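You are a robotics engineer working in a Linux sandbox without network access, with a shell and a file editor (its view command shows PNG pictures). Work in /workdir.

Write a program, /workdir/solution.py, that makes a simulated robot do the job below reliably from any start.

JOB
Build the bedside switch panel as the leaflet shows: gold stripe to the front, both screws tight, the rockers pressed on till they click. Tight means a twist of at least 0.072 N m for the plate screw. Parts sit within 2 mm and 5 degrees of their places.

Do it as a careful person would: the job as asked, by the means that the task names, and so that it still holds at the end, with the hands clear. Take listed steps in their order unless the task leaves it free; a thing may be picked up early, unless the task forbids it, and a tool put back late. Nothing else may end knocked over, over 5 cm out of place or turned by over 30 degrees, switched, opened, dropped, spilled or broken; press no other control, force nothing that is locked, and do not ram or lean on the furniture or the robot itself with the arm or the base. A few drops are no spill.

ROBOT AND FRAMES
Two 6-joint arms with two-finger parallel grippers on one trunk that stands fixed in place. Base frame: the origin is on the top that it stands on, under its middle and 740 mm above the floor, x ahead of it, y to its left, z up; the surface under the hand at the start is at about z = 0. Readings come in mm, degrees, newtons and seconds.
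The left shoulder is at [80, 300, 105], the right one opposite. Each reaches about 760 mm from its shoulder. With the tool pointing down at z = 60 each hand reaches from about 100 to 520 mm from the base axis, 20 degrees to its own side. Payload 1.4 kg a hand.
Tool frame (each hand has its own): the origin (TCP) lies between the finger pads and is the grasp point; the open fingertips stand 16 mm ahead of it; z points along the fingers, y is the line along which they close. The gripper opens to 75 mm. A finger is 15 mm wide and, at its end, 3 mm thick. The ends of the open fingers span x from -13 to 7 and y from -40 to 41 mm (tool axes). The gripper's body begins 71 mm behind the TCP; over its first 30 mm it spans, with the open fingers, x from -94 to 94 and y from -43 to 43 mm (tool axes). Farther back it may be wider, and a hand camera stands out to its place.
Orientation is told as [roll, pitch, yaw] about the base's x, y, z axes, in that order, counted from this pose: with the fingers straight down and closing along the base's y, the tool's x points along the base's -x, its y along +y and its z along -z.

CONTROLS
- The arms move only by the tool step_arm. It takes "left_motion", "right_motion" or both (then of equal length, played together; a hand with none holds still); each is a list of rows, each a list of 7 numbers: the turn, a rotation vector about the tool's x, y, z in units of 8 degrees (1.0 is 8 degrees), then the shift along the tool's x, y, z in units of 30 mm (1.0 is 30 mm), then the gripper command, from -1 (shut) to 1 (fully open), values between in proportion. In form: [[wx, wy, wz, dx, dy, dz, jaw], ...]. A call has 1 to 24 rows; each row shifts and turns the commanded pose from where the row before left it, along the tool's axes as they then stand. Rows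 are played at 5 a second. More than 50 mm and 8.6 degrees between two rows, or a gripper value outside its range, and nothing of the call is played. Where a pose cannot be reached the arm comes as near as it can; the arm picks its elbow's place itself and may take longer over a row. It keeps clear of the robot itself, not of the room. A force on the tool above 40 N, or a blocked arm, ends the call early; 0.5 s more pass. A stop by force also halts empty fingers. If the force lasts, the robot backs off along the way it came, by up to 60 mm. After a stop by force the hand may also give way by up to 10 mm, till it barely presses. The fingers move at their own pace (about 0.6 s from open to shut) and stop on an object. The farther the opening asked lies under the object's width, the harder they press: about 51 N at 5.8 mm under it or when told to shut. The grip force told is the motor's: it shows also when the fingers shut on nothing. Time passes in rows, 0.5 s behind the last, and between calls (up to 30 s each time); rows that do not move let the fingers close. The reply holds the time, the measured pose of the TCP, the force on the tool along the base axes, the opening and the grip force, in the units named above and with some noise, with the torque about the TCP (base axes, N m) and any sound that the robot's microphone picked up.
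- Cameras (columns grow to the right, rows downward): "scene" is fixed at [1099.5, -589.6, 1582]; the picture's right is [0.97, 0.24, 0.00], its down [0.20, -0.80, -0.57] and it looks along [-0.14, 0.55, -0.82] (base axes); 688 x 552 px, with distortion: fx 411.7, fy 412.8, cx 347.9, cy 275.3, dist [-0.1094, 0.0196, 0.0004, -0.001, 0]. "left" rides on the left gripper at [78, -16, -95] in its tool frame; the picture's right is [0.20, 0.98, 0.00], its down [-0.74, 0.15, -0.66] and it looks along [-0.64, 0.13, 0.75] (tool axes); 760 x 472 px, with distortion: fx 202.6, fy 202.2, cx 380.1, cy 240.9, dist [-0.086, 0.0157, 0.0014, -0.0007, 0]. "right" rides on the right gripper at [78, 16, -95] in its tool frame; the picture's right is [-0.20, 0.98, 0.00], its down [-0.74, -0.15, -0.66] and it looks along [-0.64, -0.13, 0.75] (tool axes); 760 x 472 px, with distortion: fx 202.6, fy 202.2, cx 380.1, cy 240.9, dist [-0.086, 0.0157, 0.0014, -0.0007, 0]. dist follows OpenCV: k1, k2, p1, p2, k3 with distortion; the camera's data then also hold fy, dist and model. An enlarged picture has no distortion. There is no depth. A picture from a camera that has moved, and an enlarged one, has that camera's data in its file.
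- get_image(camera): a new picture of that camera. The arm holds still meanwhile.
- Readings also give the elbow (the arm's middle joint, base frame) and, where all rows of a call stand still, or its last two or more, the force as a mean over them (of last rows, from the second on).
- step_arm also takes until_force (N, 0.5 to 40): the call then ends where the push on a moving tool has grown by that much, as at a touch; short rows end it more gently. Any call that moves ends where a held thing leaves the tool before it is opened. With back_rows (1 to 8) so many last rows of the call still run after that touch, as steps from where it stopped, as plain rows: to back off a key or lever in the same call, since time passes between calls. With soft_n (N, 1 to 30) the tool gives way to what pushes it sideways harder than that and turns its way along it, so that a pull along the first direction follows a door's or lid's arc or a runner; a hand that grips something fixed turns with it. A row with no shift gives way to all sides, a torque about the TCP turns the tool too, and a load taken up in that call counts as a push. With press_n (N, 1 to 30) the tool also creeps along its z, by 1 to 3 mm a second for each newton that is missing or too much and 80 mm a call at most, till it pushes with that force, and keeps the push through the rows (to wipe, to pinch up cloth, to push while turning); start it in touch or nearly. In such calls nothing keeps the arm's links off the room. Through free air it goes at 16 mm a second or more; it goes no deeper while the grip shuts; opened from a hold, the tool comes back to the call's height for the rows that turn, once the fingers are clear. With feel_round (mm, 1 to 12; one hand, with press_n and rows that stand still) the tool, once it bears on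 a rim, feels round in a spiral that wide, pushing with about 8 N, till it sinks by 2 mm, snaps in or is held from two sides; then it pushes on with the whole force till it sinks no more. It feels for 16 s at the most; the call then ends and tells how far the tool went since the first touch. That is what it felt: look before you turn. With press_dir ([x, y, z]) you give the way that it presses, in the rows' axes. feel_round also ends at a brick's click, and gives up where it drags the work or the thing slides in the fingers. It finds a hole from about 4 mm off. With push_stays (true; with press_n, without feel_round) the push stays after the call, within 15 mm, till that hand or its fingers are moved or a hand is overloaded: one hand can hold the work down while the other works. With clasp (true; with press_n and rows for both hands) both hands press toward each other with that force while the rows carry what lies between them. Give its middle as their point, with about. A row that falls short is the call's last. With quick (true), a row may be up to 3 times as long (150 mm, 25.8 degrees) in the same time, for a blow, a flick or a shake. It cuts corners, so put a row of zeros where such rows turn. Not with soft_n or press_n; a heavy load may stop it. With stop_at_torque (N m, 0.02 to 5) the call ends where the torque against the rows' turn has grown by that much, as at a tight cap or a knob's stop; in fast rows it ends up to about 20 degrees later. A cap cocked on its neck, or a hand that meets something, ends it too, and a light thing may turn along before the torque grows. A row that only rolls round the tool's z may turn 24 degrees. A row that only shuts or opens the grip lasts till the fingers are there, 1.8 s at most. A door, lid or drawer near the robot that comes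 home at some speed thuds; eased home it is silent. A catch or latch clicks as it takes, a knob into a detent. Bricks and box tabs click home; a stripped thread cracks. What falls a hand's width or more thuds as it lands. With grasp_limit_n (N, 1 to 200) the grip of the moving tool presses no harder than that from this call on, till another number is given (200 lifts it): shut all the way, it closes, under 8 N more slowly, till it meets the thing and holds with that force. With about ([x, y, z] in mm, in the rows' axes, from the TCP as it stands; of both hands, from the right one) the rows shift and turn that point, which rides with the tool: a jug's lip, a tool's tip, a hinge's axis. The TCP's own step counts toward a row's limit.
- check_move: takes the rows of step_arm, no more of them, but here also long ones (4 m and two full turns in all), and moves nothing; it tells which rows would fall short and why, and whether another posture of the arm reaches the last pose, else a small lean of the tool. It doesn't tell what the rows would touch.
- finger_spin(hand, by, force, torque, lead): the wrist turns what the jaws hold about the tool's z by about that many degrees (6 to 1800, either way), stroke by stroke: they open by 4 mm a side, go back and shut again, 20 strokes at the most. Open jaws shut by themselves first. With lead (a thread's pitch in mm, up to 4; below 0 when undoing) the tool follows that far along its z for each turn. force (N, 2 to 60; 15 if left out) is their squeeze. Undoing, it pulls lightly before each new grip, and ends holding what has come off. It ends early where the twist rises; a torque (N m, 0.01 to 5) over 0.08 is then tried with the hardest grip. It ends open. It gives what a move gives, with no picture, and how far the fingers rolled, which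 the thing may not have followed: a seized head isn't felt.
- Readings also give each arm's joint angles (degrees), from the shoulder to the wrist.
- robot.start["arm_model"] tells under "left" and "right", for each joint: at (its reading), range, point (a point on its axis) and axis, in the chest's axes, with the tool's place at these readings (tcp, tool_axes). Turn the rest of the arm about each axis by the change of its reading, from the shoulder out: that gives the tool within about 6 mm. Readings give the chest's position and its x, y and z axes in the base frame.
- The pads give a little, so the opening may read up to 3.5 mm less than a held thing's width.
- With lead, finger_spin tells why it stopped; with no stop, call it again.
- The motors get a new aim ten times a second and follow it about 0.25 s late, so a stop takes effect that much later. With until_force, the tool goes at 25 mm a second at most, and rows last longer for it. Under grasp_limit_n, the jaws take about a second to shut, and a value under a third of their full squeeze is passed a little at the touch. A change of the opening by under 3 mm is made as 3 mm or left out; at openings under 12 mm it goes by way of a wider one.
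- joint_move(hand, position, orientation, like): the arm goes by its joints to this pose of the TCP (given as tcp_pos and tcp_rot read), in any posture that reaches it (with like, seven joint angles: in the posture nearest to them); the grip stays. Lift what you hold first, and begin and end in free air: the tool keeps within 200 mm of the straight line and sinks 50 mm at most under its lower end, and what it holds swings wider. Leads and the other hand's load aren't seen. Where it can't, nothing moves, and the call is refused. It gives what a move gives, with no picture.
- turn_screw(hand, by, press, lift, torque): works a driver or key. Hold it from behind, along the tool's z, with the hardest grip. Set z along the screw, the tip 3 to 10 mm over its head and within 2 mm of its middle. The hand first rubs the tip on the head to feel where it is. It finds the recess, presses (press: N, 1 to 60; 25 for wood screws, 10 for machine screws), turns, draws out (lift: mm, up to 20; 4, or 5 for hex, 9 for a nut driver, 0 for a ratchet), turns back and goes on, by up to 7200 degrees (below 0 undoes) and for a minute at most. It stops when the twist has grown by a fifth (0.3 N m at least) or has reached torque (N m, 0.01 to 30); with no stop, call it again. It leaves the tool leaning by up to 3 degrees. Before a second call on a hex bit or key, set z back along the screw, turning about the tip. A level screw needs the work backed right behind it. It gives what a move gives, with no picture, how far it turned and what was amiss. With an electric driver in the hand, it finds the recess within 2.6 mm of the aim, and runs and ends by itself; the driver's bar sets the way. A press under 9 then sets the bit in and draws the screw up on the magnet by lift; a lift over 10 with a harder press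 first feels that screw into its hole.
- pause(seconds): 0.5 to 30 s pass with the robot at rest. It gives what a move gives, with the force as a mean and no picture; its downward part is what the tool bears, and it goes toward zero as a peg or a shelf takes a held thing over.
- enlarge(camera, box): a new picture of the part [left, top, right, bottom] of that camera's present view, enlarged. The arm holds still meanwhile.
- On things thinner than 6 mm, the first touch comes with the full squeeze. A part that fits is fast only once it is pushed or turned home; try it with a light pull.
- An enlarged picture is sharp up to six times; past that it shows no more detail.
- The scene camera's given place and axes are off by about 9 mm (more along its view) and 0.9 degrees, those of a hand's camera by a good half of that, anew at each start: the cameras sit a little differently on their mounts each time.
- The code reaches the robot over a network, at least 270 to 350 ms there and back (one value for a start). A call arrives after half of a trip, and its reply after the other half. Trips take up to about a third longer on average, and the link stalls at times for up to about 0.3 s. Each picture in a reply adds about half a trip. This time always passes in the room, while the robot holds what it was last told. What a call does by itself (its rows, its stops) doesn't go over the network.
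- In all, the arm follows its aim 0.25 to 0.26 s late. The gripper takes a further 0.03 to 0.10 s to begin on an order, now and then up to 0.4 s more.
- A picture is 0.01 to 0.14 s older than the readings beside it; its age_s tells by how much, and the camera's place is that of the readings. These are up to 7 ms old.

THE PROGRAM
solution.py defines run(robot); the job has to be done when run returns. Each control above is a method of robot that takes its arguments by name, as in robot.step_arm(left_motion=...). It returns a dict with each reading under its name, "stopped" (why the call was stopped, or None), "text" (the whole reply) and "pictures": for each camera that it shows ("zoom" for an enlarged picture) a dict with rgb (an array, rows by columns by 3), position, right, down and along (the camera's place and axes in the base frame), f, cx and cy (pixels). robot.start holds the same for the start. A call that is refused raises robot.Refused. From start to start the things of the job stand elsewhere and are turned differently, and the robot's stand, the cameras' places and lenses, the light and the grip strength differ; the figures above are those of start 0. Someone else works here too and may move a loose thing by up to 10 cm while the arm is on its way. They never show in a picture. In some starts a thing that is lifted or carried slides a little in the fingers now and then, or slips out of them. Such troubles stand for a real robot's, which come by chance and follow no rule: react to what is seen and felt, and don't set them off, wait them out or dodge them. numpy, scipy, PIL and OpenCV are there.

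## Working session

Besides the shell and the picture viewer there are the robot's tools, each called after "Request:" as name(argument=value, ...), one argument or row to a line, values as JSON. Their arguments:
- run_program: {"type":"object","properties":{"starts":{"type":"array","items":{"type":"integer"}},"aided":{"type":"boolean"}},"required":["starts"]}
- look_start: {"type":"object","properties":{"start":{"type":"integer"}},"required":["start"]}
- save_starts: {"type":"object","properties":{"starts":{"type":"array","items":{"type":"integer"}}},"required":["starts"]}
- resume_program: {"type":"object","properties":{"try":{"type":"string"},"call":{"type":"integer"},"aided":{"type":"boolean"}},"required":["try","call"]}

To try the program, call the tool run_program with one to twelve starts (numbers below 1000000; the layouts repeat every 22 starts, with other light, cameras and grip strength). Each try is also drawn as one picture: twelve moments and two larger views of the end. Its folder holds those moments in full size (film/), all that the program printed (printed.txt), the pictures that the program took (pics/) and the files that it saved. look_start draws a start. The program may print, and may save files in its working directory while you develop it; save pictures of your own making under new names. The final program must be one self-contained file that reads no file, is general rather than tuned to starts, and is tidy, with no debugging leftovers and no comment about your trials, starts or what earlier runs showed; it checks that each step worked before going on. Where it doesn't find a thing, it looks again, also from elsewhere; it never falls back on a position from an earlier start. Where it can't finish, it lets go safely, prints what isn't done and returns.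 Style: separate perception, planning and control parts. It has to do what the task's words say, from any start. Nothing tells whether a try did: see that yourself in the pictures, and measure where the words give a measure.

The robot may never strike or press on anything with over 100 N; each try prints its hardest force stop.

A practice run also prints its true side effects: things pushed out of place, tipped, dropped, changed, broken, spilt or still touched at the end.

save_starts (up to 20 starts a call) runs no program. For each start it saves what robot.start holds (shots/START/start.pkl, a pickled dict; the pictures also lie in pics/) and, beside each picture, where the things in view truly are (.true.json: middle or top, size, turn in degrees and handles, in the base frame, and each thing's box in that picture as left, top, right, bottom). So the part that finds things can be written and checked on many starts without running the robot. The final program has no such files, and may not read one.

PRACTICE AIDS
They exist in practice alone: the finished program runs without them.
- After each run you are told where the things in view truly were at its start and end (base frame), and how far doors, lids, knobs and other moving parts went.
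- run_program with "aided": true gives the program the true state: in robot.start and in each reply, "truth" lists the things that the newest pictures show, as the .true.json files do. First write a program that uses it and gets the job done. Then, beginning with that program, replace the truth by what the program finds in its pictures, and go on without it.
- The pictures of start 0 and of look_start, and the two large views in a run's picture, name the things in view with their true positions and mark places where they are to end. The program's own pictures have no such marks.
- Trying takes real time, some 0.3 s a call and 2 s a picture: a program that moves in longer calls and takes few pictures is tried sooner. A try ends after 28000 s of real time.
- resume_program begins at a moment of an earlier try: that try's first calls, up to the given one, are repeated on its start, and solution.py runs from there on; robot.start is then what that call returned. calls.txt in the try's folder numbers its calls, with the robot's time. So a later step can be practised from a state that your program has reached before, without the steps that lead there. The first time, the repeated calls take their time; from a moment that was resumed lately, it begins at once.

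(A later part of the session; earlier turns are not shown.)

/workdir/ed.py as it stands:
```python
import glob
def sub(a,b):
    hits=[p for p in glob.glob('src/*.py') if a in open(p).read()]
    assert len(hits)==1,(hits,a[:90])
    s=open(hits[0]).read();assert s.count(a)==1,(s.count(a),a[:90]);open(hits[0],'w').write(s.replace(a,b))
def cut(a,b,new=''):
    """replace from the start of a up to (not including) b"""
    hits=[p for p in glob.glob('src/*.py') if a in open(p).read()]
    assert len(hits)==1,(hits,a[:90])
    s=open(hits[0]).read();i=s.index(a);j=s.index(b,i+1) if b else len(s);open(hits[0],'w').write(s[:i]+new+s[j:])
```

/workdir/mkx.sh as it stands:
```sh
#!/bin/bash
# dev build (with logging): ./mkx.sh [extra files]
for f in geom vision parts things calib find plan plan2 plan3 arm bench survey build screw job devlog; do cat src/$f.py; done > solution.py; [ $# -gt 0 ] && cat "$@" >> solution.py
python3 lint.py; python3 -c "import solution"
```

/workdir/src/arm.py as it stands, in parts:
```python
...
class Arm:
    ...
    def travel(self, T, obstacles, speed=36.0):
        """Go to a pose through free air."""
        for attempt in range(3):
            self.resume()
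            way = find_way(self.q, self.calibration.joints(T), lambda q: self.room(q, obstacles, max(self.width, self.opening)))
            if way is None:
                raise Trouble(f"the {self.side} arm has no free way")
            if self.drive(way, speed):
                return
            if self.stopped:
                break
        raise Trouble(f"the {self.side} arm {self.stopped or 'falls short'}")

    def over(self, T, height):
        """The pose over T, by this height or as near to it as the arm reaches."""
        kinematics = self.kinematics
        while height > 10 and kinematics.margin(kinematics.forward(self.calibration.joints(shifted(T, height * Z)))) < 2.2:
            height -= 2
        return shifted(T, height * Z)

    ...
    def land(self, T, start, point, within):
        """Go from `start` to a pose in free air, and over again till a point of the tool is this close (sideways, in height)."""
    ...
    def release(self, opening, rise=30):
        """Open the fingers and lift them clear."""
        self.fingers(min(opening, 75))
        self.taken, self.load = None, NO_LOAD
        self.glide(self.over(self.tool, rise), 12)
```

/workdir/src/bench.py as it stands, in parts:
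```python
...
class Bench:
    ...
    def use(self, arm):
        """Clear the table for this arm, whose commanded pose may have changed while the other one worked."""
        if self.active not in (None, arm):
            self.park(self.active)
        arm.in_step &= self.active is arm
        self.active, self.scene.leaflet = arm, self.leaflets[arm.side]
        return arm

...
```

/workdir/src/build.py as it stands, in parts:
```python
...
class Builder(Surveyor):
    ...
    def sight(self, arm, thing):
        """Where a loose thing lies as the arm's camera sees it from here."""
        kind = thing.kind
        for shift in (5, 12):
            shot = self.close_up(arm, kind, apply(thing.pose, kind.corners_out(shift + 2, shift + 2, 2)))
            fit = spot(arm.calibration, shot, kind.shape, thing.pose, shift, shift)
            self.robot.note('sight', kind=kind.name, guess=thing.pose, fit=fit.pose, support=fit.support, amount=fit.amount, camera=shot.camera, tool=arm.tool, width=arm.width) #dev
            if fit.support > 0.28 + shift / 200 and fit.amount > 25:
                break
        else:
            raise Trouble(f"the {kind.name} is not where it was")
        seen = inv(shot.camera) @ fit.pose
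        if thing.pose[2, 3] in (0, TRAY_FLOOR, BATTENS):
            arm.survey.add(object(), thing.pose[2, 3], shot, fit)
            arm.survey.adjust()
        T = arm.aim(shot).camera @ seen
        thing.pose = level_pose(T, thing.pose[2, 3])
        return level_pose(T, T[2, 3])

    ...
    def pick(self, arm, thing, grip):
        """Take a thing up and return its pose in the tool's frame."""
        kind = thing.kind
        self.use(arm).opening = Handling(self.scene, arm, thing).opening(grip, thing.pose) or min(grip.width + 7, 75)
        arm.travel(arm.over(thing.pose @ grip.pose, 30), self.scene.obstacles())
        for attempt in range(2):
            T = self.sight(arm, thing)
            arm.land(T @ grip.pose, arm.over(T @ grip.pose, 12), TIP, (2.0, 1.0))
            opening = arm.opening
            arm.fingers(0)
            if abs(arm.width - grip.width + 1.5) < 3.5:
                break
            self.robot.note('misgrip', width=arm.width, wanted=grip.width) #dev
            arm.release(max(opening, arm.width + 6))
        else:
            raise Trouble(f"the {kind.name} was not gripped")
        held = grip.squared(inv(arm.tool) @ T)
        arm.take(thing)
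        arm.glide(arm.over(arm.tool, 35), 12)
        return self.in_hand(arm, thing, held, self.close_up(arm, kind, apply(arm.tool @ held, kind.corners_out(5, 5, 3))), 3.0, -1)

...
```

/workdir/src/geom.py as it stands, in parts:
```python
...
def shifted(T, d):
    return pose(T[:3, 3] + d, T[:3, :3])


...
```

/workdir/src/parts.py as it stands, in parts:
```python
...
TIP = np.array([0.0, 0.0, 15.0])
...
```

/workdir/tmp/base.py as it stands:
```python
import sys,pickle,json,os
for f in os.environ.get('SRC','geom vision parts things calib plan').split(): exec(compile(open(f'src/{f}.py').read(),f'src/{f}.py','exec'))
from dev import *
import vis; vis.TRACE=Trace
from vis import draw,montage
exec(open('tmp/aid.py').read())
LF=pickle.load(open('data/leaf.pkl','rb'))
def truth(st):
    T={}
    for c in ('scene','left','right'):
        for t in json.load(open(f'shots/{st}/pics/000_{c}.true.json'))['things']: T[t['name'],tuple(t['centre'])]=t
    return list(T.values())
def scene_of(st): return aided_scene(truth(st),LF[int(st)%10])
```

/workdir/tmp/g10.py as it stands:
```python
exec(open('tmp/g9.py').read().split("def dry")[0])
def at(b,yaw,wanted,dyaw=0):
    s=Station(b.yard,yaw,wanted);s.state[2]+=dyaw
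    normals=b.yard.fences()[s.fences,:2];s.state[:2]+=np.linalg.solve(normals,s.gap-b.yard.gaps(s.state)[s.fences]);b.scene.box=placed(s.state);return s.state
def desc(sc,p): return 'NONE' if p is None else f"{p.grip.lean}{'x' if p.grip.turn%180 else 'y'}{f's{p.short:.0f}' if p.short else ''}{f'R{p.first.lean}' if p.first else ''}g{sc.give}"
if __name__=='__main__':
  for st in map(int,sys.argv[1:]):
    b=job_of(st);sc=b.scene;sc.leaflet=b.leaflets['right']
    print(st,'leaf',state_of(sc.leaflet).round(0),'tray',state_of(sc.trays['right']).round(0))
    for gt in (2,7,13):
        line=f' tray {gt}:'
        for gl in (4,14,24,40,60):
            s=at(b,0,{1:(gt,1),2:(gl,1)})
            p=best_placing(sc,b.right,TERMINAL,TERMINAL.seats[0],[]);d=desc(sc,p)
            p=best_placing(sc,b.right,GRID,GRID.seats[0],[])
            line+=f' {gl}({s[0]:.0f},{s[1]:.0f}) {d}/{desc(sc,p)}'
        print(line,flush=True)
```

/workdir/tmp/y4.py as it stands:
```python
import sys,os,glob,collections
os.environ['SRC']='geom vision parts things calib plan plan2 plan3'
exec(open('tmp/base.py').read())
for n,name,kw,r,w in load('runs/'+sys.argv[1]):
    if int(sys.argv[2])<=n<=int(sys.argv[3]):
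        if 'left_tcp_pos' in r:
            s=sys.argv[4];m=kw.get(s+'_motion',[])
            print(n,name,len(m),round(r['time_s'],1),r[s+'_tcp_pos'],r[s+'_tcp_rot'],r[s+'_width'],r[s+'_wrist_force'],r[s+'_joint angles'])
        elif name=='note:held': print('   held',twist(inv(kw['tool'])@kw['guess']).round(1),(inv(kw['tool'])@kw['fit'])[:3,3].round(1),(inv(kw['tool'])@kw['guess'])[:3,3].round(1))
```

```bash
cd /workdir; python3 - <<'E'
from ed import *
sub('''        for attempt in range(2):
            T = self.sight(arm, thing)
            arm.land(T @ grip.pose, arm.over(T @ grip.pose, 12), TIP, (2.0, 1.0))
''','''        for attempt in range(3):
            T = self.sight(arm, thing)
            arm.land(shifted(T @ grip.pose, rise * Z), arm.over(T @ grip.pose, 12), TIP, (2.0, 1.0))
''')
sub('''        kind = thing.kind
        self.use(arm).opening = Handling''','''        kind, rise = thing.kind, 0.0
        self.use(arm).opening = Handling''')
sub('''            arm.release(max(opening, arm.width + 6))
''','''            rise += 1.5 * (arm.width > grip.width)
            arm.release(max(opening, arm.width + 6))
''')
E
./mkx.sh; timeout 500 ./py tmp/mock.py 15 5 0.05 2>&1 | tail -3 | cut -c1-200
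```

```text
used once: ['__getattr__', '_os', 'checkpoint', 'heapq', 'least_squares', 'on_level', 'persistent_id', 'persistent_load', 'restore', 'tilt_of']
sw217 sw252 sw286 sw306 te329 so351 co418 sc566 583 screw: the left arm was blocked
sc758 sw787 sw821 sw847 sw875 sw903 
left 0 calls 906 rows 6021 {'box': 20, 'slide': 4, 'find': 14, 'stock': 7, 'drag': 5, 'choice': 16, 'sight': 25, 'land': 64, 'held': 57, 'seat': 49, 'insert': 17, 'check': 27, 'facing': 3, 'spin': 2, 
```

Request:
run_program(
  starts=[44,45,46,47,48,49,50,51,53,55,61,63],
)

```text
start 44: the program ran to its end; ended at 2412 s after 1007 calls; force stops 1, the hardest at 40 N; side effects: none; picture: runs/035_start44/film.png
truly, at the start (base frame, mm): wall box middle [473.0, -3.0, 24.0], turned -49.0 degrees; grid frame middle [519.0, -310.0, 17.0], turned 91.0 degrees; switch module middle [563.0, 211.0, 19.0], turned 90.0 degrees; switch module middle [563.0, 263.0, 19.0], turned 90.0 degrees; cover plate middle [407.0, -312.0, 18.0], turned 91.0 degrees; switch module middle [478.0, 486.0, 15.0], turned -157.0 degrees; switch module middle [563.0, 367.0, 19.0], turned 90.0 degrees; switch module middle [563.0, 419.0, 19.0], turned 90.0 degrees; terminal block middle [584.0, -309.0, 14.0], turned 91.0 degrees; telephone jack module middle [400.0, 207.0, 17.0], turned 90.0 degrees; socket module middle [400.0, 270.0, 17.0], turned 90.0 degrees; switch rocker middle [487.0, 211.0, 10.0], turned 90.0 degrees; switch rocker middle [487.0, 419.0, 10.0], turned 90.0 degrees; switch rocker middle [487.0, 263.0, 10.0], turned 90.0 degrees; switch rocker middle [487.0, 315.0, 10.0], turned 90.0 degrees; switch rocker middle [487.0, 367.0, 10.0], turned 90.0 degrees
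truly, at the end (base frame, mm): wall box middle [460.0, 99.0, 24.0], turned -5.0 degrees; grid frame middle [460.0, 99.0, 43.0], turned -5.0 degrees; switch module middle [373.0, 107.0, 44.0], turned -5.0 degrees; switch module middle [398.0, 104.0, 44.0], turned -5.0 degrees; cover plate middle [458.0, 99.0, 51.0], turned -5.0 degrees; switch module middle [472.0, 97.0, 44.0], turned 175.0 degrees; switch module middle [422.0, 102.0, 44.0], turned -5.0 degrees; switch module middle [447.0, 100.0, 44.0], turned 175.0 degrees; telephone jack module middle [497.0, 95.0, 42.0], turned -5.0 degrees; socket module middle [534.0, 92.0, 42.0], turned -5.0 degrees; switch rocker middle [472.0, 97.0, 61.0], turned -4.0 degrees; switch rocker middle [373.0, 107.0, 61.0], turned 176.0 degrees; switch rocker middle [447.0, 100.0, 61.0], turned -4.0 degrees; switch rocker middle [422.0, 102.0, 61.0], turned -4.0 degrees; switch rocker middle [398.0, 104.0, 61.0], turned -4.0 degrees; plate screw middle [340.0, 109.0, 46.0], turned 10.0 degrees
te69 gr103 sw180 sw212 sw250 sw290 sw316 te349 so374 co447 sc595 sc851 sw875 sw901 sw927 sw957 sw986 The panel is built.

start 45: the program ran to its end; ended at 3070 s after 1379 calls; force stops 0; side effects: none; picture: runs/035_start45/film.png
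truly, at the start (base frame, mm): wall box middle [504.0, 17.0, 24.0], turned 52.0 degrees; grid frame middle [515.0, -316.0, 17.0], turned 90.0 degrees; switch module middle [563.0, 211.0, 19.0], turned 90.0 degrees; switch module middle [563.0, 263.0, 19.0], turned 90.0 degrees; cover plate middle [403.0, -316.0, 18.0], turned 90.0 degrees; switch module middle [563.0, 315.0, 19.0], turned 90.0 degrees; switch module middle [581.0, 418.0, 19.0], turned -30.0 degrees; switch module middle [469.0, 481.0, 15.0], turned -89.0 degrees; terminal block middle [580.0, -316.0, 14.0], turned 90.0 degrees; telephone jack module middle [400.0, 207.0, 17.0], turned 90.0 degrees; socket module middle [400.0, 270.0, 17.0], turned 90.0 degrees; switch rocker middle [487.0, 211.0, 10.0], turned 90.0 degrees; switch rocker middle [487.0, 419.0, 10.0], turned 90.0 degrees; switch rocker middle [487.0, 263.0, 10.0], turned 90.0 degrees; switch rocker middle [471.0, 308.0, 10.0], turned 59.0 degrees; switch rocker middle [487.0, 367.0, 10.0], turned 90.0 degrees
truly, at the end (base frame, mm): wall box middle [452.0, 104.0, 24.0], turned -3.0 degrees; switch module middle [366.0, 107.0, 44.0], turned -3.0 degrees; switch module middle [390.0, 106.0, 44.0], turned 177.0 degrees; cover plate middle [453.0, 103.0, 51.0], turned -2.0 degrees; switch module middle [416.0, 105.0, 44.0], turned 177.0 degrees; switch module middle [441.0, 104.0, 44.0], turned -3.0 degrees; switch module middle [465.0, 102.0, 44.0], turned -3.0 degrees; telephone jack module middle [490.0, 101.0, 42.0], turned -3.0 degrees; socket module middle [527.0, 100.0, 42.0], turned -3.0 degrees; switch rocker middle [465.0, 102.0, 61.0], turned 178.0 degrees; switch rocker middle [366.0, 107.0, 61.0], turned 178.0 degrees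; switch rocker middle [441.0, 104.0, 61.0], turned -2.0 degrees; switch rocker middle [416.0, 105.0, 61.0], turned -2.0 degrees; switch rocker middle [390.0, 106.0, 61.0], turned -3.0 degrees; plate screw middle [572.0, 99.0, 46.0], turned 98.0 degrees; plate screw middle [332.0, 109.0, 46.0], turned 116.0 degrees
te99 gr125 sw217 sw261 sw301 sw347 sw375 te399 so419 co494 sc684 sc1030 sw1065 sw1099 1192 switch rocker: the switch rocker does not go in
sw1326 sw1350 sw1376 The panel is built.

start 46: the simulator could not run this start; take another

start 47: the program ran to its end; ended at 7285 s after 3049 calls; force stops 0; side effects: none; picture: runs/035_start47/film.png
truly, at the start (base frame, mm): wall box middle [487.0, -8.0, 24.0], turned 146.0 degrees; grid frame middle [504.0, -301.0, 17.0], turned 92.0 degrees; switch module middle [563.0, 211.0, 19.0], turned 90.0 degrees; switch module middle [585.0, 489.0, 15.0], turned -64.0 degrees; cover plate middle [392.0, -304.0, 18.0], turned 92.0 degrees; switch module middle [563.0, 315.0, 19.0], turned 90.0 degrees; switch module middle [563.0, 367.0, 19.0], turned 90.0 degrees; switch module middle [563.0, 419.0, 19.0], turned 90.0 degrees; terminal block middle [569.0, -299.0, 14.0], turned 92.0 degrees; telephone jack module middle [400.0, 207.0, 17.0], turned 90.0 degrees; socket module middle [400.0, 270.0, 17.0], turned 90.0 degrees; switch rocker middle [467.0, 221.0, 10.0], turned 72.0 degrees; switch rocker middle [487.0, 419.0, 10.0], turned 90.0 degrees; switch rocker middle [487.0, 263.0, 10.0], turned 90.0 degrees; switch rocker middle [473.0, 306.0, 10.0], turned -84.0 degrees; switch rocker middle [487.0, 367.0, 10.0], turned 90.0 degrees
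truly, at the end (base frame, mm): wall box middle [450.0, 94.0, 24.0], turned -4.0 degrees; switch module middle [363.0, 100.0, 44.0], turned -4.0 degrees; switch module middle [463.0, 93.0, 44.0], turned -4.0 degrees; cover plate middle [451.0, 94.0, 51.0], turned -4.0 degrees; switch module middle [388.0, 98.0, 44.0], turned 176.0 degrees; switch module middle [413.0, 97.0, 44.0], turned -4.0 degrees; switch module middle [438.0, 95.0, 44.0], turned 176.0 degrees; telephone jack module middle [487.0, 91.0, 42.0], turned -4.0 degrees; socket module middle [525.0, 89.0, 42.0], turned 176.0 degrees; switch rocker middle [463.0, 93.0, 61.0], turned -4.0 degrees; switch rocker middle [461.0, 407.0, 10.0], turned 87.0 degrees; switch rocker middle [413.0, 97.0, 61.0], turned -4.0 degrees; switch rocker middle [388.0, 98.0, 61.0], turned -4.0 degrees; switch rocker middle [363.0, 100.0, 61.0], turned -5.0 degrees; plate screw middle [330.0, 103.0, 46.0], turned 31.0 degrees; plate screw middle [569.0, 86.0, 46.0], turned 58.0 degrees
te97 gr119 sw201 sw261 sw310 sw344 sw384 te408 so434 co502 sc644 832 screw: the box can't be brought to where it is needed
929 screw: the box can't be brought to where it is needed
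1033 screw: the box can't be brought to where it is needed
1128 screw: the box can't be brought to where it is needed
1250 screw: the box can't be brought to where it is needed
sc1570 sw1603 sw1655 sw1686 sw1716 1835 switch rocker: the switch rocker does not go in
2090 switch rocker: the switch rocker does not go in
2346 switch rocker: the switch rocker does not go in
2579 switch rocker: the switch rocker does not go in
2790 switch rocker: the switch rocker does not go in
3023 switch rocker: the switch rocker does not go in
Stopped: the switch rocker could not be fitted.
Not done: switch rocker 1.

start 48: the program ran to its end; ended at 3130 s after 1199 calls; force stops 0; side effects: none; picture: runs/035_start48/film.png
truly, at the start (base frame, mm): wall box middle [520.0, -21.0, 24.0], turned 46.0 degrees; grid frame middle [508.0, -320.0, 17.0], turned 94.0 degrees; switch module middle [563.0, 211.0, 19.0], turned 90.0 degrees; switch module middle [563.0, 263.0, 19.0], turned 90.0 degrees; cover plate middle [397.0, -327.0, 18.0], turned 94.0 degrees; switch module middle [563.0, 315.0, 19.0], turned 90.0 degrees; switch module middle [563.0, 367.0, 19.0], turned 90.0 degrees; terminal block middle [573.0, -316.0, 14.0], turned 94.0 degrees; telephone jack module middle [400.0, 207.0, 17.0], turned 90.0 degrees; socket module middle [400.0, 270.0, 17.0], turned 90.0 degrees; switch rocker middle [487.0, 211.0, 10.0], turned 90.0 degrees; switch rocker middle [487.0, 419.0, 10.0], turned 90.0 degrees; switch rocker middle [487.0, 263.0, 10.0], turned 90.0 degrees; switch rocker middle [487.0, 315.0, 10.0], turned 90.0 degrees; switch rocker middle [487.0, 367.0, 10.0], turned 90.0 degrees; plate screw middle [375.0, 372.0, 17.0], turned 90.0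 degrees
truly, at the end (base frame, mm): wall box middle [470.0, 97.0, 24.0], turned -3.0 degrees; switch module middle [383.0, 102.0, 44.0], turned -3.0 degrees; switch module middle [408.0, 101.0, 44.0], turned 177.0 degrees; cover plate middle [468.0, 98.0, 51.0], turned -3.0 degrees; switch module middle [433.0, 99.0, 44.0], turned 177.0 degrees; switch module middle [458.0, 98.0, 44.0], turned -3.0 degrees; switch module middle [483.0, 96.0, 44.0], turned 177.0 degrees; telephone jack module middle [507.0, 96.0, 42.0], turned -3.0 degrees; socket module middle [544.0, 93.0, 42.0], turned -3.0 degrees; switch rocker middle [483.0, 96.0, 61.0], turned 177.0 degrees; switch rocker middle [383.0, 102.0, 61.0], turned 177.0 degrees; switch rocker middle [458.0, 98.0, 61.0], turned -3.0 degrees; switch rocker middle [433.0, 99.0, 61.0], turned -4.0 degrees; switch rocker middle [408.0, 101.0, 61.0], turned -3.0 degrees; plate screw middle [350.0, 104.0, 46.0], turned 178.0 degrees; plate screw middle [589.0, 91.0, 46.0], turned 1.0 degrees
te87 gr140 sw219 sw261 sw303 sw347 sw406 te438 so460 co532 sc733 sc974 sw1003 sw1039 sw1069 sw1149 sw1178 The panel is built.

start 49: the program ran to its end; ended at 3480 s after 1342 calls; force stops 1, the hardest at 40 N; side effects: none; picture: runs/035_start49/film.png
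truly, at the start (base frame, mm): wall box middle [498.0, 24.0, 24.0], turned -7.0 degrees; grid frame middle [517.0, -328.0, 17.0], turned 90.0 degrees; switch module middle [563.0, 211.0, 19.0], turned 90.0 degrees; switch module middle [480.0, 484.0, 15.0], turned 176.0 degrees; cover plate middle [405.0, -328.0, 18.0], turned 90.0 degrees; switch module middle [538.0, 488.0, 15.0], turned 52.0 degrees; switch module middle [578.0, 306.0, 19.0], turned -137.0 degrees; switch module middle [563.0, 419.0, 19.0], turned 90.0 degrees; terminal block middle [582.0, -328.0, 14.0], turned 90.0 degrees; telephone jack module middle [400.0, 207.0, 17.0], turned 90.0 degrees; socket module middle [400.0, 270.0, 17.0], turned 90.0 degrees; switch rocker middle [487.0, 211.0, 10.0], turned 90.0 degrees; switch rocker middle [487.0, 419.0, 10.0], turned 90.0 degrees; switch rocker middle [487.0, 263.0, 10.0], turned 90.0 degrees; switch rocker middle [487.0, 315.0, 10.0], turned 90.0 degrees; switch rocker middle [487.0, 367.0, 10.0], turned 90.0 degrees
truly, at the end (base frame, mm): wall box middle [449.0, 100.0, 24.0], turned -2.0 degrees; grid frame middle [449.0, 99.0, 43.0], turned -2.0 degrees; switch module middle [362.0, 103.0, 44.0], turned -2.0 degrees; switch module middle [437.0, 100.0, 44.0], turned 178.0 degrees; cover plate middle [450.0, 99.0, 51.0], turned -2.0 degrees; switch module middle [462.0, 99.0, 44.0], turned -2.0 degrees; switch module middle [387.0, 101.0, 44.0], turned 178.0 degrees; switch module middle [412.0, 101.0, 44.0], turned 178.0 degrees; telephone jack module middle [487.0, 98.0, 42.0], turned -2.0 degrees; socket module middle [524.0, 97.0, 42.0], turned -2.0 degrees; switch rocker middle [462.0, 99.0, 61.0], turned 178.0 degrees;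 switch rocker middle [362.0, 103.0, 61.0], turned 178.0 degrees; switch rocker middle [437.0, 100.0, 61.0], turned 178.0 degrees; switch rocker middle [412.0, 101.0, 61.0], turned -2.0 degrees; switch rocker middle [387.0, 101.0, 61.0], turned 178.0 degrees; plate screw middle [329.0, 104.0, 46.0], turned 171.0 degrees
te105 gr133 179 switch module: the switch module is not where it was
sw231 sw270 sw304 sw334 sw355 te377 so403 co471 sc646 sc941 sw976 sw1008 sw1039 1054 switch rocker: the box is not where it was
1127 switch rocker: the box is not where it was
sw1289 sw1339 The panel is built.

start 50: the simulator could not run this start; take another

start 51: the program ran to its end; ended at 2631 s after 1195 calls; force stops 0; side effects: none; picture: runs/035_start51/film.png
truly, at the start (base frame, mm): wall box middle [500.0, -11.0, 24.0], turned 16.0 degrees; grid frame middle [510.0, -354.0, 17.0], turned 87.0 degrees; switch module middle [563.0, 161.0, 19.0], turned 90.0 degrees; switch module middle [563.0, 213.0, 19.0], turned 90.0 degrees; cover plate middle [398.0, -347.0, 18.0], turned 87.0 degrees; switch module middle [563.0, 265.0, 19.0], turned 90.0 degrees; switch module middle [569.0, 379.0, 19.0], turned 86.0 degrees; switch module middle [539.0, 434.0, 15.0], turned 67.0 degrees; terminal block middle [574.0, -358.0, 14.0], turned 87.0 degrees; telephone jack module middle [400.0, 157.0, 17.0], turned 90.0 degrees; socket module middle [400.0, 220.0, 17.0], turned 90.0 degrees; switch rocker middle [487.0, 161.0, 10.0], turned 90.0 degrees; switch rocker middle [487.0, 369.0, 10.0], turned 90.0 degrees; switch rocker middle [487.0, 213.0, 10.0], turned 90.0 degrees; switch rocker middle [487.0, 265.0, 10.0], turned 90.0 degrees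; switch rocker middle [477.0, 316.0, 10.0], turned 48.0 degrees
truly, at the end (base frame, mm): wall box middle [453.0, 57.0, 24.0], turned -6.0 degrees; switch module middle [366.0, 65.0, 44.0], turned -6.0 degrees; switch module middle [391.0, 63.0, 44.0], turned -6.0 degrees; cover plate middle [452.0, 56.0, 51.0], turned -5.0 degrees; switch module middle [416.0, 60.0, 44.0], turned -6.0 degrees; switch module middle [440.0, 58.0, 44.0], turned -6.0 degrees; switch module middle [465.0, 55.0, 44.0], turned -6.0 degrees; telephone jack module middle [489.0, 52.0, 42.0], turned -6.0 degrees; socket module middle [527.0, 49.0, 42.0], turned -6.0 degrees; switch rocker middle [493.0, 161.0, 10.0], turned 88.0 degrees; switch rocker middle [500.0, 369.0, 10.0], turned 88.0 degrees; switch rocker middle [495.0, 213.0, 10.0], turned 88.0 degrees; switch rocker middle [497.0, 265.0, 10.0], turned 88.0 degrees; switch rocker middle [488.0, 317.0, 10.0], turned 46.0 degrees; plate screw middle [572.0, 45.0, 46.0], turned 66.0 degrees; plate screw middle [368.0, 272.0, 14.0], turned -31.0 degrees
te87 gr113 sw174 sw198 sw220 sw246 sw273 te314 so347 co420 635 screw: the screw does not find its hole
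660 screw: the screw was not gripped
sc860 953 screw: the screw was not gripped
1005 screw: the screw was not gripped
1064 screw: the screw was not gripped
1115 screw: the screw was not gripped
1157 screw: the screw was not gripped
1190 screw: the screw was not gripped
Stopped: the screw could not be fitted.
Not done: screw 1, switch rocker 5, switch rocker 4, switch rocker 3, switch rocker 2, switch rocker 1.

start 53: the program ran to its end; ended at 5690 s after 2158 calls; force stops 0; side effects: none; picture: runs/035_start53/film.png
truly, at the start (base frame, mm): wall box middle [472.0, 78.0, 24.0], turned -168.0 degrees; grid frame middle [521.0, -296.0, 17.0], turned 94.0 degrees; switch module middle [563.0, 211.0, 19.0], turned 90.0 degrees; switch module middle [583.0, 269.0, 19.0], turned -103.0 degrees; cover plate middle [409.0, -305.0, 18.0], turned 94.0 degrees; switch module middle [563.0, 315.0, 19.0], turned 90.0 degrees; switch module middle [563.0, 367.0, 19.0], turned 90.0 degrees; switch module middle [533.0, 487.0, 15.0], turned -66.0 degrees; terminal block middle [586.0, -291.0, 14.0], turned 94.0 degrees; telephone jack module middle [400.0, 207.0, 17.0], turned 90.0 degrees; socket module middle [400.0, 270.0, 17.0], turned 90.0 degrees; switch rocker middle [487.0, 211.0, 10.0], turned 90.0 degrees; switch rocker middle [487.0, 419.0, 10.0], turned 90.0 degrees; switch rocker middle [487.0, 263.0, 10.0], turned 90.0 degrees; switch rocker middle [487.0, 315.0, 10.0], turned 90.0 degrees; switch rocker middle [487.0, 367.0, 10.0], turned 90.0 degrees
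truly, at the end (base frame, mm): wall box middle [454.0, 103.0, 24.0], turned -3.0 degrees; switch module middle [367.0, 107.0, 44.0], turned -3.0 degrees; switch module middle [392.0, 106.0, 44.0], turned 177.0 degrees; cover plate middle [455.0, 103.0, 51.0], turned -3.0 degrees; switch module middle [417.0, 105.0, 44.0], turned 177.0 degrees; switch module middle [442.0, 104.0, 44.0], turned 177.0 degrees; switch module middle [466.0, 102.0, 44.0], turned -3.0 degrees; telephone jack module middle [491.0, 100.0, 42.0], turned -3.0 degrees; socket module middle [529.0, 98.0, 42.0], turned -3.0 degrees; switch rocker middle [487.0, 211.0, 10.0], turned 90.0 degrees; switch rocker middle [487.0, 263.0, 10.0], turned 90.0 degrees; switch rocker middle [487.0, 367.0, 10.0], turned 90.0 degrees; plate screw middle [574.0, 97.0, 46.0], turned 130.0 degrees; plate screw middle [414.0, 324.0, 7.0], turned 83.0 degrees; cross screwdriver middle [373.0, 422.0, 72.0], turned 88.0 degrees; module tray middle [475.0, 315.0, 22.0], turned 90.0 degrees
te116 gr138 sw204 sw242 sw274 sw314 sw360 te384 so406 co475 648 screw: the screw does not find its hole
675 screw: the screw was not gripped
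sc866 1003 screw: the screw was not gripped
1178 screw: the screw was not gripped
1365 screw: the screw was not gripped
1761 screw: the screw was not gripped
2121 screw: the screw was not gripped
2153 screw: the screw was not gripped
Stopped: the screw could not be fitted.
Not done: screw 1, switch rocker 5, switch rocker 4, switch rocker 3, switch rocker 2, switch rocker 1.

start 55: the program ran to its end; ended at 4862 s after 2388 calls; force stops 1, the hardest at 40 N; side effects: none; picture: runs/035_start55/film.png
truly, at the start (base frame, mm): wall box middle [492.0, 5.0, 24.0], turned 91.0 degrees; grid frame middle [513.0, -298.0, 17.0], turned 87.0 degrees; switch module middle [563.0, 211.0, 19.0], turned 90.0 degrees; switch module middle [563.0, 263.0, 19.0], turned 90.0 degrees; cover plate middle [401.0, -292.0, 18.0], turned 87.0 degrees; switch module middle [563.0, 315.0, 19.0], turned 90.0 degrees; switch module middle [469.0, 483.0, 15.0], turned -20.0 degrees; terminal block middle [578.0, -301.0, 14.0], turned 87.0 degrees; telephone jack module middle [400.0, 207.0, 17.0], turned 90.0 degrees; socket module middle [400.0, 270.0, 17.0], turned 90.0 degrees; switch rocker middle [487.0, 211.0, 10.0], turned 90.0 degrees; switch rocker middle [487.0, 419.0, 10.0], turned 90.0 degrees; switch rocker middle [487.0, 263.0, 10.0], turned 90.0 degrees; switch rocker middle [487.0, 315.0, 10.0], turned 90.0 degrees; switch rocker middle [487.0, 367.0, 10.0], turned 90.0 degrees; plate screw middle [375.0, 372.0, 17.0], turned 90.0 degrees
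truly, at the end (base frame, mm): wall box middle [375.0, 19.0, 24.0], turned 91.0 degrees; grid frame middle [375.0, 19.0, 43.0], turned 91.0 degrees; switch module middle [377.0, -68.0, 44.0], turned 91.0 degrees; cover plate middle [375.0, 17.0, 51.0], turned 91.0 degrees; switch module middle [376.0, -19.0, 44.0], turned -89.0 degrees; switch module middle [374.0, 31.0, 44.0], turned 91.0 degrees; switch module middle [375.0, 6.0, 44.0], turned -89.0 degrees; telephone jack module middle [374.0, 56.0, 42.0], turned 91.0 degrees; socket module middle [373.0, 93.0, 42.0], turned -89.0 degrees; switch rocker middle [486.0, 212.0, 10.0], turned 90.0 degrees; switch rocker middle [487.0, 420.0, 10.0], turned 90.0 degrees; switch rocker middle [486.0, 264.0, 10.0], turned 90.0 degrees; switch rocker middle [486.0, 316.0, 10.0], turned 90.0 degrees; switch rocker middle [486.0, 368.0, 10.0], turned 90.0 degrees; plate screw middle [374.0, 375.0, 17.0], turned 89.0 degrees; plate screw middle [367.0, 169.0, 3.0], turned -89.0 degrees
te68 gr96 sw195 sw231 sw267 sw305 sw337 te361 369 socket module: the left arm stopped in row 8 (left hand): the held thing left the tool; the commanded pose is now the measured one
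so409 co479 1019 screw: the screw does not come tight
1303 screw: the screw does not come tight
1550 screw: the screw does not come tight
1823 screw: the screw does not come tight
2076 screw: the screw does not come tight
2365 screw: the screw does not come tight
Stopped: the screw could not be fitted.
Not done: screw 2, screw 1, switch rocker 5, switch rocker 4, switch rocker 3, switch rocker 2, switch rocker 1.

start 61: the program ran to its end; ended at 2340 s after 997 calls; force stops 0; side effects: none; picture: runs/035_start61/film.png
truly, at the start (base frame, mm): wall box middle [510.0, -17.0, 24.0], turned 18.0 degrees; grid frame middle [521.0, -339.0, 17.0], turned 87.0 degrees; switch module middle [563.0, 161.0, 19.0], turned 90.0 degrees; switch module middle [563.0, 213.0, 19.0], turned 90.0 degrees; cover plate middle [409.0, -333.0, 18.0], turned 87.0 degrees; switch module middle [563.0, 265.0, 19.0], turned 90.0 degrees; switch module middle [563.0, 317.0, 19.0], turned 90.0 degrees; switch module middle [523.0, 435.0, 15.0], turned 93.0 degrees; terminal block middle [586.0, -342.0, 14.0], turned 87.0 degrees; telephone jack module middle [400.0, 157.0, 17.0], turned 90.0 degrees; socket module middle [400.0, 220.0, 17.0], turned 90.0 degrees; switch rocker middle [487.0, 161.0, 10.0], turned 90.0 degrees; switch rocker middle [487.0, 369.0, 10.0], turned 90.0 degrees; switch rocker middle [487.0, 213.0, 10.0], turned 90.0 degrees; switch rocker middle [487.0, 265.0, 10.0], turned 90.0 degrees; switch rocker middle [487.0, 317.0, 10.0], turned 90.0 degrees
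truly, at the end (base frame, mm): wall box middle [462.0, 50.0, 24.0], turned 0.0 degrees; switch module middle [375.0, 49.0, 44.0], turned 0.0 degrees; switch module middle [400.0, 49.0, 44.0], turned 180.0 degrees; cover plate middle [463.0, 48.0, 51.0], turned 0.0 degrees; switch module middle [425.0, 49.0, 44.0], turned 179.0 degrees; switch module middle [450.0, 49.0, 44.0], turned 180.0 degrees; switch module middle [475.0, 49.0, 44.0], turned 0.0 degrees; telephone jack module middle [500.0, 49.0, 42.0], turned 0.0 degrees; socket module middle [537.0, 48.0, 42.0], turned 0.0 degrees; switch rocker middle [475.0, 49.0, 61.0], turned 0.0 degrees; switch rocker middle [375.0, 49.0, 61.0], turned 179.0 degrees; switch rocker middle [450.0, 49.0, 61.0], turned -180.0 degrees; switch rocker middle [425.0, 49.0, 61.0], turned 0.0 degrees; switch rocker middle [400.0, 49.0, 61.0], turned 179.0 degrees; plate screw middle [582.0, 49.0, 46.0], turned 103.0 degrees; plate screw middle [342.0, 50.0, 46.0], turned 97.0 degrees
te88 gr112 sw189 sw223 sw263 sw301 sw329 te353 so377 co452 sc584 sc840 sw866 sw901 sw929 sw958 sw994 The panel is built.

start 63: the program ran to its end; ended at 2883 s after 1179 calls; force stops 0; side effects: none; picture: runs/035_start63/film.png
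truly, at the start (base frame, mm): wall box middle [499.0, -36.0, 24.0], turned 155.0 degrees; grid frame middle [509.0, -301.0, 17.0], turned 92.0 degrees; switch module middle [563.0, 211.0, 19.0], turned 90.0 degrees; switch module middle [554.0, 415.0, 19.0], turned -105.0 degrees; cover plate middle [397.0, -305.0, 18.0], turned 92.0 degrees; switch module middle [563.0, 315.0, 19.0], turned 90.0 degrees; switch module middle [563.0, 367.0, 19.0], turned 90.0 degrees; switch module middle [556.0, 490.0, 15.0], turned -128.0 degrees; terminal block middle [574.0, -299.0, 14.0], turned 92.0 degrees; telephone jack module middle [400.0, 207.0, 17.0], turned 90.0 degrees; socket module middle [400.0, 270.0, 17.0], turned 90.0 degrees; switch rocker middle [487.0, 211.0, 10.0], turned 90.0 degrees; switch rocker middle [487.0, 419.0, 10.0], turned 90.0 degrees; switch rocker middle [474.0, 262.0, 10.0], turned 35.0 degrees; switch rocker middle [487.0, 315.0, 10.0], turned 90.0 degrees; switch rocker middle [487.0, 367.0, 10.0], turned 90.0 degrees
truly, at the end (base frame, mm): wall box middle [468.0, 98.0, 24.0], turned -3.0 degrees; switch module middle [382.0, 102.0, 44.0], turned -3.0 degrees; switch module middle [457.0, 99.0, 44.0], turned 176.0 degrees; cover plate middle [469.0, 97.0, 51.0], turned -3.0 degrees; switch module middle [407.0, 101.0, 44.0], turned 177.0 degrees; switch module middle [432.0, 99.0, 44.0], turned 177.0 degrees; switch module middle [481.0, 97.0, 44.0], turned 176.0 degrees; telephone jack module middle [506.0, 95.0, 42.0], turned -3.0 degrees; socket module middle [544.0, 93.0, 42.0], turned -3.0 degrees; switch rocker middle [481.0, 97.0, 61.0], turned 177.0 degrees; switch rocker middle [382.0, 102.0, 61.0], turned 177.0 degrees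; switch rocker middle [457.0, 99.0, 61.0], turned -3.0 degrees; switch rocker middle [432.0, 99.0, 61.0], turned -3.0 degrees; switch rocker middle [407.0, 101.0, 61.0], turned -3.0 degrees; plate screw middle [588.0, 92.0, 46.0], turned 94.0 degrees; plate screw middle [349.0, 105.0, 46.0], turned 167.0 degrees
te126 gr152 sw240 sw274 sw308 sw343 sw370 te394 so433 co503 sc682 sc1022 sw1048 sw1073 sw1100 sw1126 sw1158 The panel is built.
```

```bash
cd /workdir
./py tmp/a1.py 035_start51 440 665 spin,screwpick,sight,held,seat,insert,misgrip,msg | cut -c1-130 | head -60
```

```text
440 spin lean=10 first=30 sweep=170 give=-5
440 screwpick yaw=0 room=9
442 sight screw  -0.2 0.9 1.3 -0.0 -0.1 -0.6 | 0.48 267
442 sight screw 0.3 0.1 0.0 -0.0 0.0 0.0 | 0.40 54
453 held screw 4.7 -0.3 0.5 0.0 -12.0 -0.0 | 0.65 50
455 seat screw 0.6 -1.1 0.5 -0.1 -0.4 0.2 | 0.82 294
460 seat screw 0.7 -0.8 -0.1 -0.1 -0.2 -0.1 | 0.79 282
460 held screw -0.2 0.0 -0.0 0.0 -0.0 -0.0 | 0.70 27
462 seat screw 0.2 0.3 -0.5 0.0 -0.1 0.0 | 0.80 285
462 held screw 0.0 0.1 0.0 -0.0 0.0 -0.0 | 0.72 25
462 insert -1 -0.6 -0.2 21.6 > -0.3 0.4 21.0 > 0.4 0.4 -0.9 > -0.2 0.2 20.4
469 seat screw -0.3 -0.3 0.2 -0.0 -0.1 -0.1 | 0.80 283
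469 held screw 0.3 0.3 -0.0 -0.0 -0.0 -0.0 | 0.68 26
471 seat screw 0.4 0.2 -0.2 0.0 -0.0 0.0 | 0.79 287
471 held screw 0.1 0.2 0.0 -0.0 0.0 0.0 | 0.71 25
471 insert -1 -1.1 -0.0 20.6 > -0.0 0.5 20.2 > 0.2 0.2 -0.4 > -0.3 0.0 20.2
480 seat screw -0.1 0.4 0.1 0.0 -0.0 0.0 | 0.79 290
480 held screw 0.3 0.3 -0.0 0.0 -0.0 0.0 | 0.68 26
482 seat screw -0.1 0.1 -0.2 0.0 0.0 0.0 | 0.78 292
482 held screw -0.3 -0.3 0.0 -0.0 0.0 -0.0 | 0.69 26
482 insert -1 0.7 -1.2 22.0 > 1.3 -1.0 19.8 > 0.1 0.1 -0.1 > 1.2 -2.3 20.1
489 seat screw -0.3 -0.7 0.2 -0.0 -0.0 -0.1 | 0.79 285
489 held screw 0.1 0.1 0.0 0.0 0.0 0.0 | 0.68 26
491 seat screw 0.2 0.6 -0.2 0.0 0.0 0.1 | 0.79 289
491 held screw -0.3 -0.3 -0.0 0.0 0.0 0.0 | 0.64 26
491 insert -1 0.5 0.1 21.2 > 2.1 0.4 19.9 > -0.0 -0.0 0.0 > 1.1 -0.8 20.0
496 seat screw 0.2 -0.4 0.2 -0.0 -0.0 -0.1 | 0.80 286
496 held screw 0.1 0.1 0.0 0.0 0.0 -0.0 | 0.69 26
498 seat screw -0.1 0.4 -0.2 0.0 0.0 0.0 | 0.80 285
498 held screw -0.2 -0.1 -0.0 0.0 -0.0 0.0 | 0.69 26
498 insert -1 0.4 -0.3 21.9 > 0.1 0.9 19.7 > -0.0 -0.0 0.0 > -0.3 -0.2 20.0
503 seat screw 0.0 -0.9 0.3 -0.0 -0.0 -0.0 | 0.80 286
503 held screw 0.4 0.4 -0.0 0.0 0.0 -0.0 | 0.64 26
505 seat screw -0.3 0.3 -0.4 0.1 0.1 0.1 | 0.79 288
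505 held screw -0.0 -0.0 -0.0 0.0 0.0 0.0 | 0.66 26
505 insert -1 0.2 0.1 24.0 > 0.9 0.8 19.7 > -0.0 -0.0 0.1 > 0.6 -0.5 20.0
514 seat screw 0.3 0.2 0.7 -0.0 -0.1 -0.0 | 0.78 290
514 held screw -0.2 -0.2 0.0 0.0 0.0 -0.0 | 0.67 29
516 seat screw 0.0 0.5 -0.4 0.1 0.1 0.1 | 0.76 289
516 held screw 0.2 0.2 -0.0 0.0 0.0 0.0 | 0.70 26
516 insert -1 -1.0 -1.7 22.0 > -1.0 -0.4 19.3 > -0.1 -0.1 0.2 > -1.2 -1.3 19.9
525 seat screw 0.2 -0.3 0.1 -0.0 -0.1 -0.1 | 0.80 287
525 held screw 0.9 0.9 0.0 0.0 0.0 -0.0 | 0.65 39
527 seat screw -0.1 0.3 -0.4 0.0 0.0 0.1 | 0.79 283
527 held screw -0.1 -0.1 -0.0 0.0 0.0 0.0 | 0.68 38
527 insert -1 0.8 1.0 22.9 > 0.1 2.1 20.0 > 0.0 0.0 -0.1 > -0.1 1.3 20.0
534 seat screw -0.2 -0.4 0.4 -0.0 -0.0 -0.1 | 0.78 286
534 held screw 0.0 0.0 -0.0 0.0 0.0 -0.0 | 0.69 38
536 seat screw 0.1 0.4 -0.4 0.1 0.0 -0.0 | 0.78 289
536 held screw -0.9 -0.8 -0.0 0.0 0.0 -0.0 | 0.68 39
536 insert -1 1.2 -0.7 21.5 > 1.5 0.2 19.7 > -0.0 -0.0 0.0 > -0.0 -1.6 20.0
545 seat screw 0.2 -0.4 0.3 -0.0 -0.1 -0.0 | 0.80 278
545 held screw 0.1 0.1 -0.0 0.0 0.0 -0.0 | 0.66 33
547 seat screw -0.1 -0.1 -0.2 0.0 -0.0 -0.0 | 0.80 277
547 held screw -0.1 -0.1 -0.0 0.0 0.0 -0.0 | 0.68 39
547 insert -1 -2.7 0.7 20.0 > -2.5 1.4 19.9 > -0.0 -0.0 0.0 > -2.7 0.8 20.0
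554 seat screw 0.3 0.3 0.2 -0.0 0.0 0.1 | 0.80 288
554 held screw 0.9 0.8 0.0 0.0 0.0 -0.0 | 0.71 38
556 seat screw 0.1 0.2 -0.3 0.0 0.0 0.1 | 0.80 282
556 held screw -0.9 -0.9 -0.0 0.0 0.0 -0.0 | 0.70 39
```

```bash
cd /workdir; cat tmp/a2.py; ./py tmp/a1.py 035_start51 440 453 land | cut -c1-130; ./py tmp/y4.py 035_start51 443 453 left | cut -c1-90; ./py tmp/a2.py 035_start51 3 480 442 453 460 462 525 556
```

```text
import sys,os
os.environ['SRC']='geom vision parts things calib plan plan2 plan3'
exec(open('tmp/base.py').read())

def overlay(run,ns,cols=3,w=500,out='tmp/m1.png'):
    L=load(run if '/' in run else 'runs/'+run);P={x[0]:x for x in L if x[3].get('pictures')};ims=[]
    for n in ns:
        p=Picture(pic(list(P[n][3]['pictures'].values())[0]));items=[]
        for m,name,kw,r,_ in L:
            if m==n and name.startswith('note:') and 'camera' in kw:
                p.pose=kw['camera'];p.hidden_by=[(hand_shape(max(kw['width'],0)),kw['tool'])]
                k=KINDS.get(kw.get('kind'))
                if name in('note:sight','note:held','note:check'): items.append((k.shape,kw['fit']))
                elif name=='note:seat':
                    s=Shape().add(BOX.shape)
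                    for nm,T in kw['inside']: s.add(KINDS[nm].shape,T)
                    items.append((s,kw['fit']@inv(kw['seat']),[(k.shape,kw['tool']@kw['held'])] if kw.get('held') is not None else []))
                hand=(hand_shape(max(kw['width'],0)),kw['camera']@inv(kw['lens']) if 'lens' in kw else kw['tool'])
        im=draw(p,items,gamma=0.55);cv2.putText(im,str(n),(5,18),0,0.6,(0,255,255),2);ims.append(im)
    cv2.imwrite(out,montage(ims,cols,w))
if __name__=='__main__': overlay(sys.argv[1],[int(a) for a in sys.argv[4:]],int(sys.argv[2]),int(sys.argv[3]))
444 land miss=(0.3 -0.1 -1.4)
446 land miss=(-0.7 3.4 1.1)
448 land miss=(-0.5 -1.1 -2.3)
450 land miss=(1.5 -1.2 1.9)
443 step_arm 5 1023.7 [384.6, 282.8, 52.1] [-2.4, -9.8, 1.8] 21.6 [-0.4, 0.2, 1.4] [1.7, 1
444 step_arm 4 1025.4 [384.3, 282.5, 40.6] [-1.8, -9.7, 1.6] 21.6 [1.0, 0.1, 1.5] [2.0, 14
445 step_arm 4 1027.0 [383.6, 284.4, 52.0] [-1.7, -9.7, 2.1] 21.6 [0.2, 0.6, -1.8] [1.7, 1
446 step_arm 5 1028.9 [385.3, 279.9, 38.2] [-2.0, -9.6, 1.4] 21.6 [0.1, 0.7, 1.1] [2.3, 15
447 step_arm 5 1030.7 [385.1, 283.1, 51.9] [-1.7, -9.5, 1.7] 21.6 [0.2, -0.9, -2.0] [1.9, 
448 step_arm 5 1032.6 [385.1, 284.9, 41.5] [-2.1, -9.9, 1.8] 21.6 [0.6, 0.1, 1.6] [1.4, 14
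449 step_arm 4 1034.3 [383.6, 282.9, 50.6] [-1.8, -9.4, 1.8] 21.6 [-0.8, 0.1, -1.6] [1.9, 
450 step_arm 5 1036.1 [383.1, 285.4, 37.3] [-1.6, -9.9, 1.7] 21.6 [1.4, -0.1, 1.7] [1.6, 1
451 step_arm 2 1037.6 [383.1, 285.5, 37.2] [-1.6, -9.9, 1.7] 7.9 [0.6, -1.1, 5.3] [1.6, 14
452 step_arm 7 1039.9 [382.7, 283.5, 67.0] [-1.6, -10.0, 1.4] 7.9 [-0.2, 0.7, -2.0] [2.0, 
   held [   1.7   -0.    32.2   -0.2 -169.8   -0.1] [-3.1 -0.3 32.6] [ 1.7 -0.  32.2]
```

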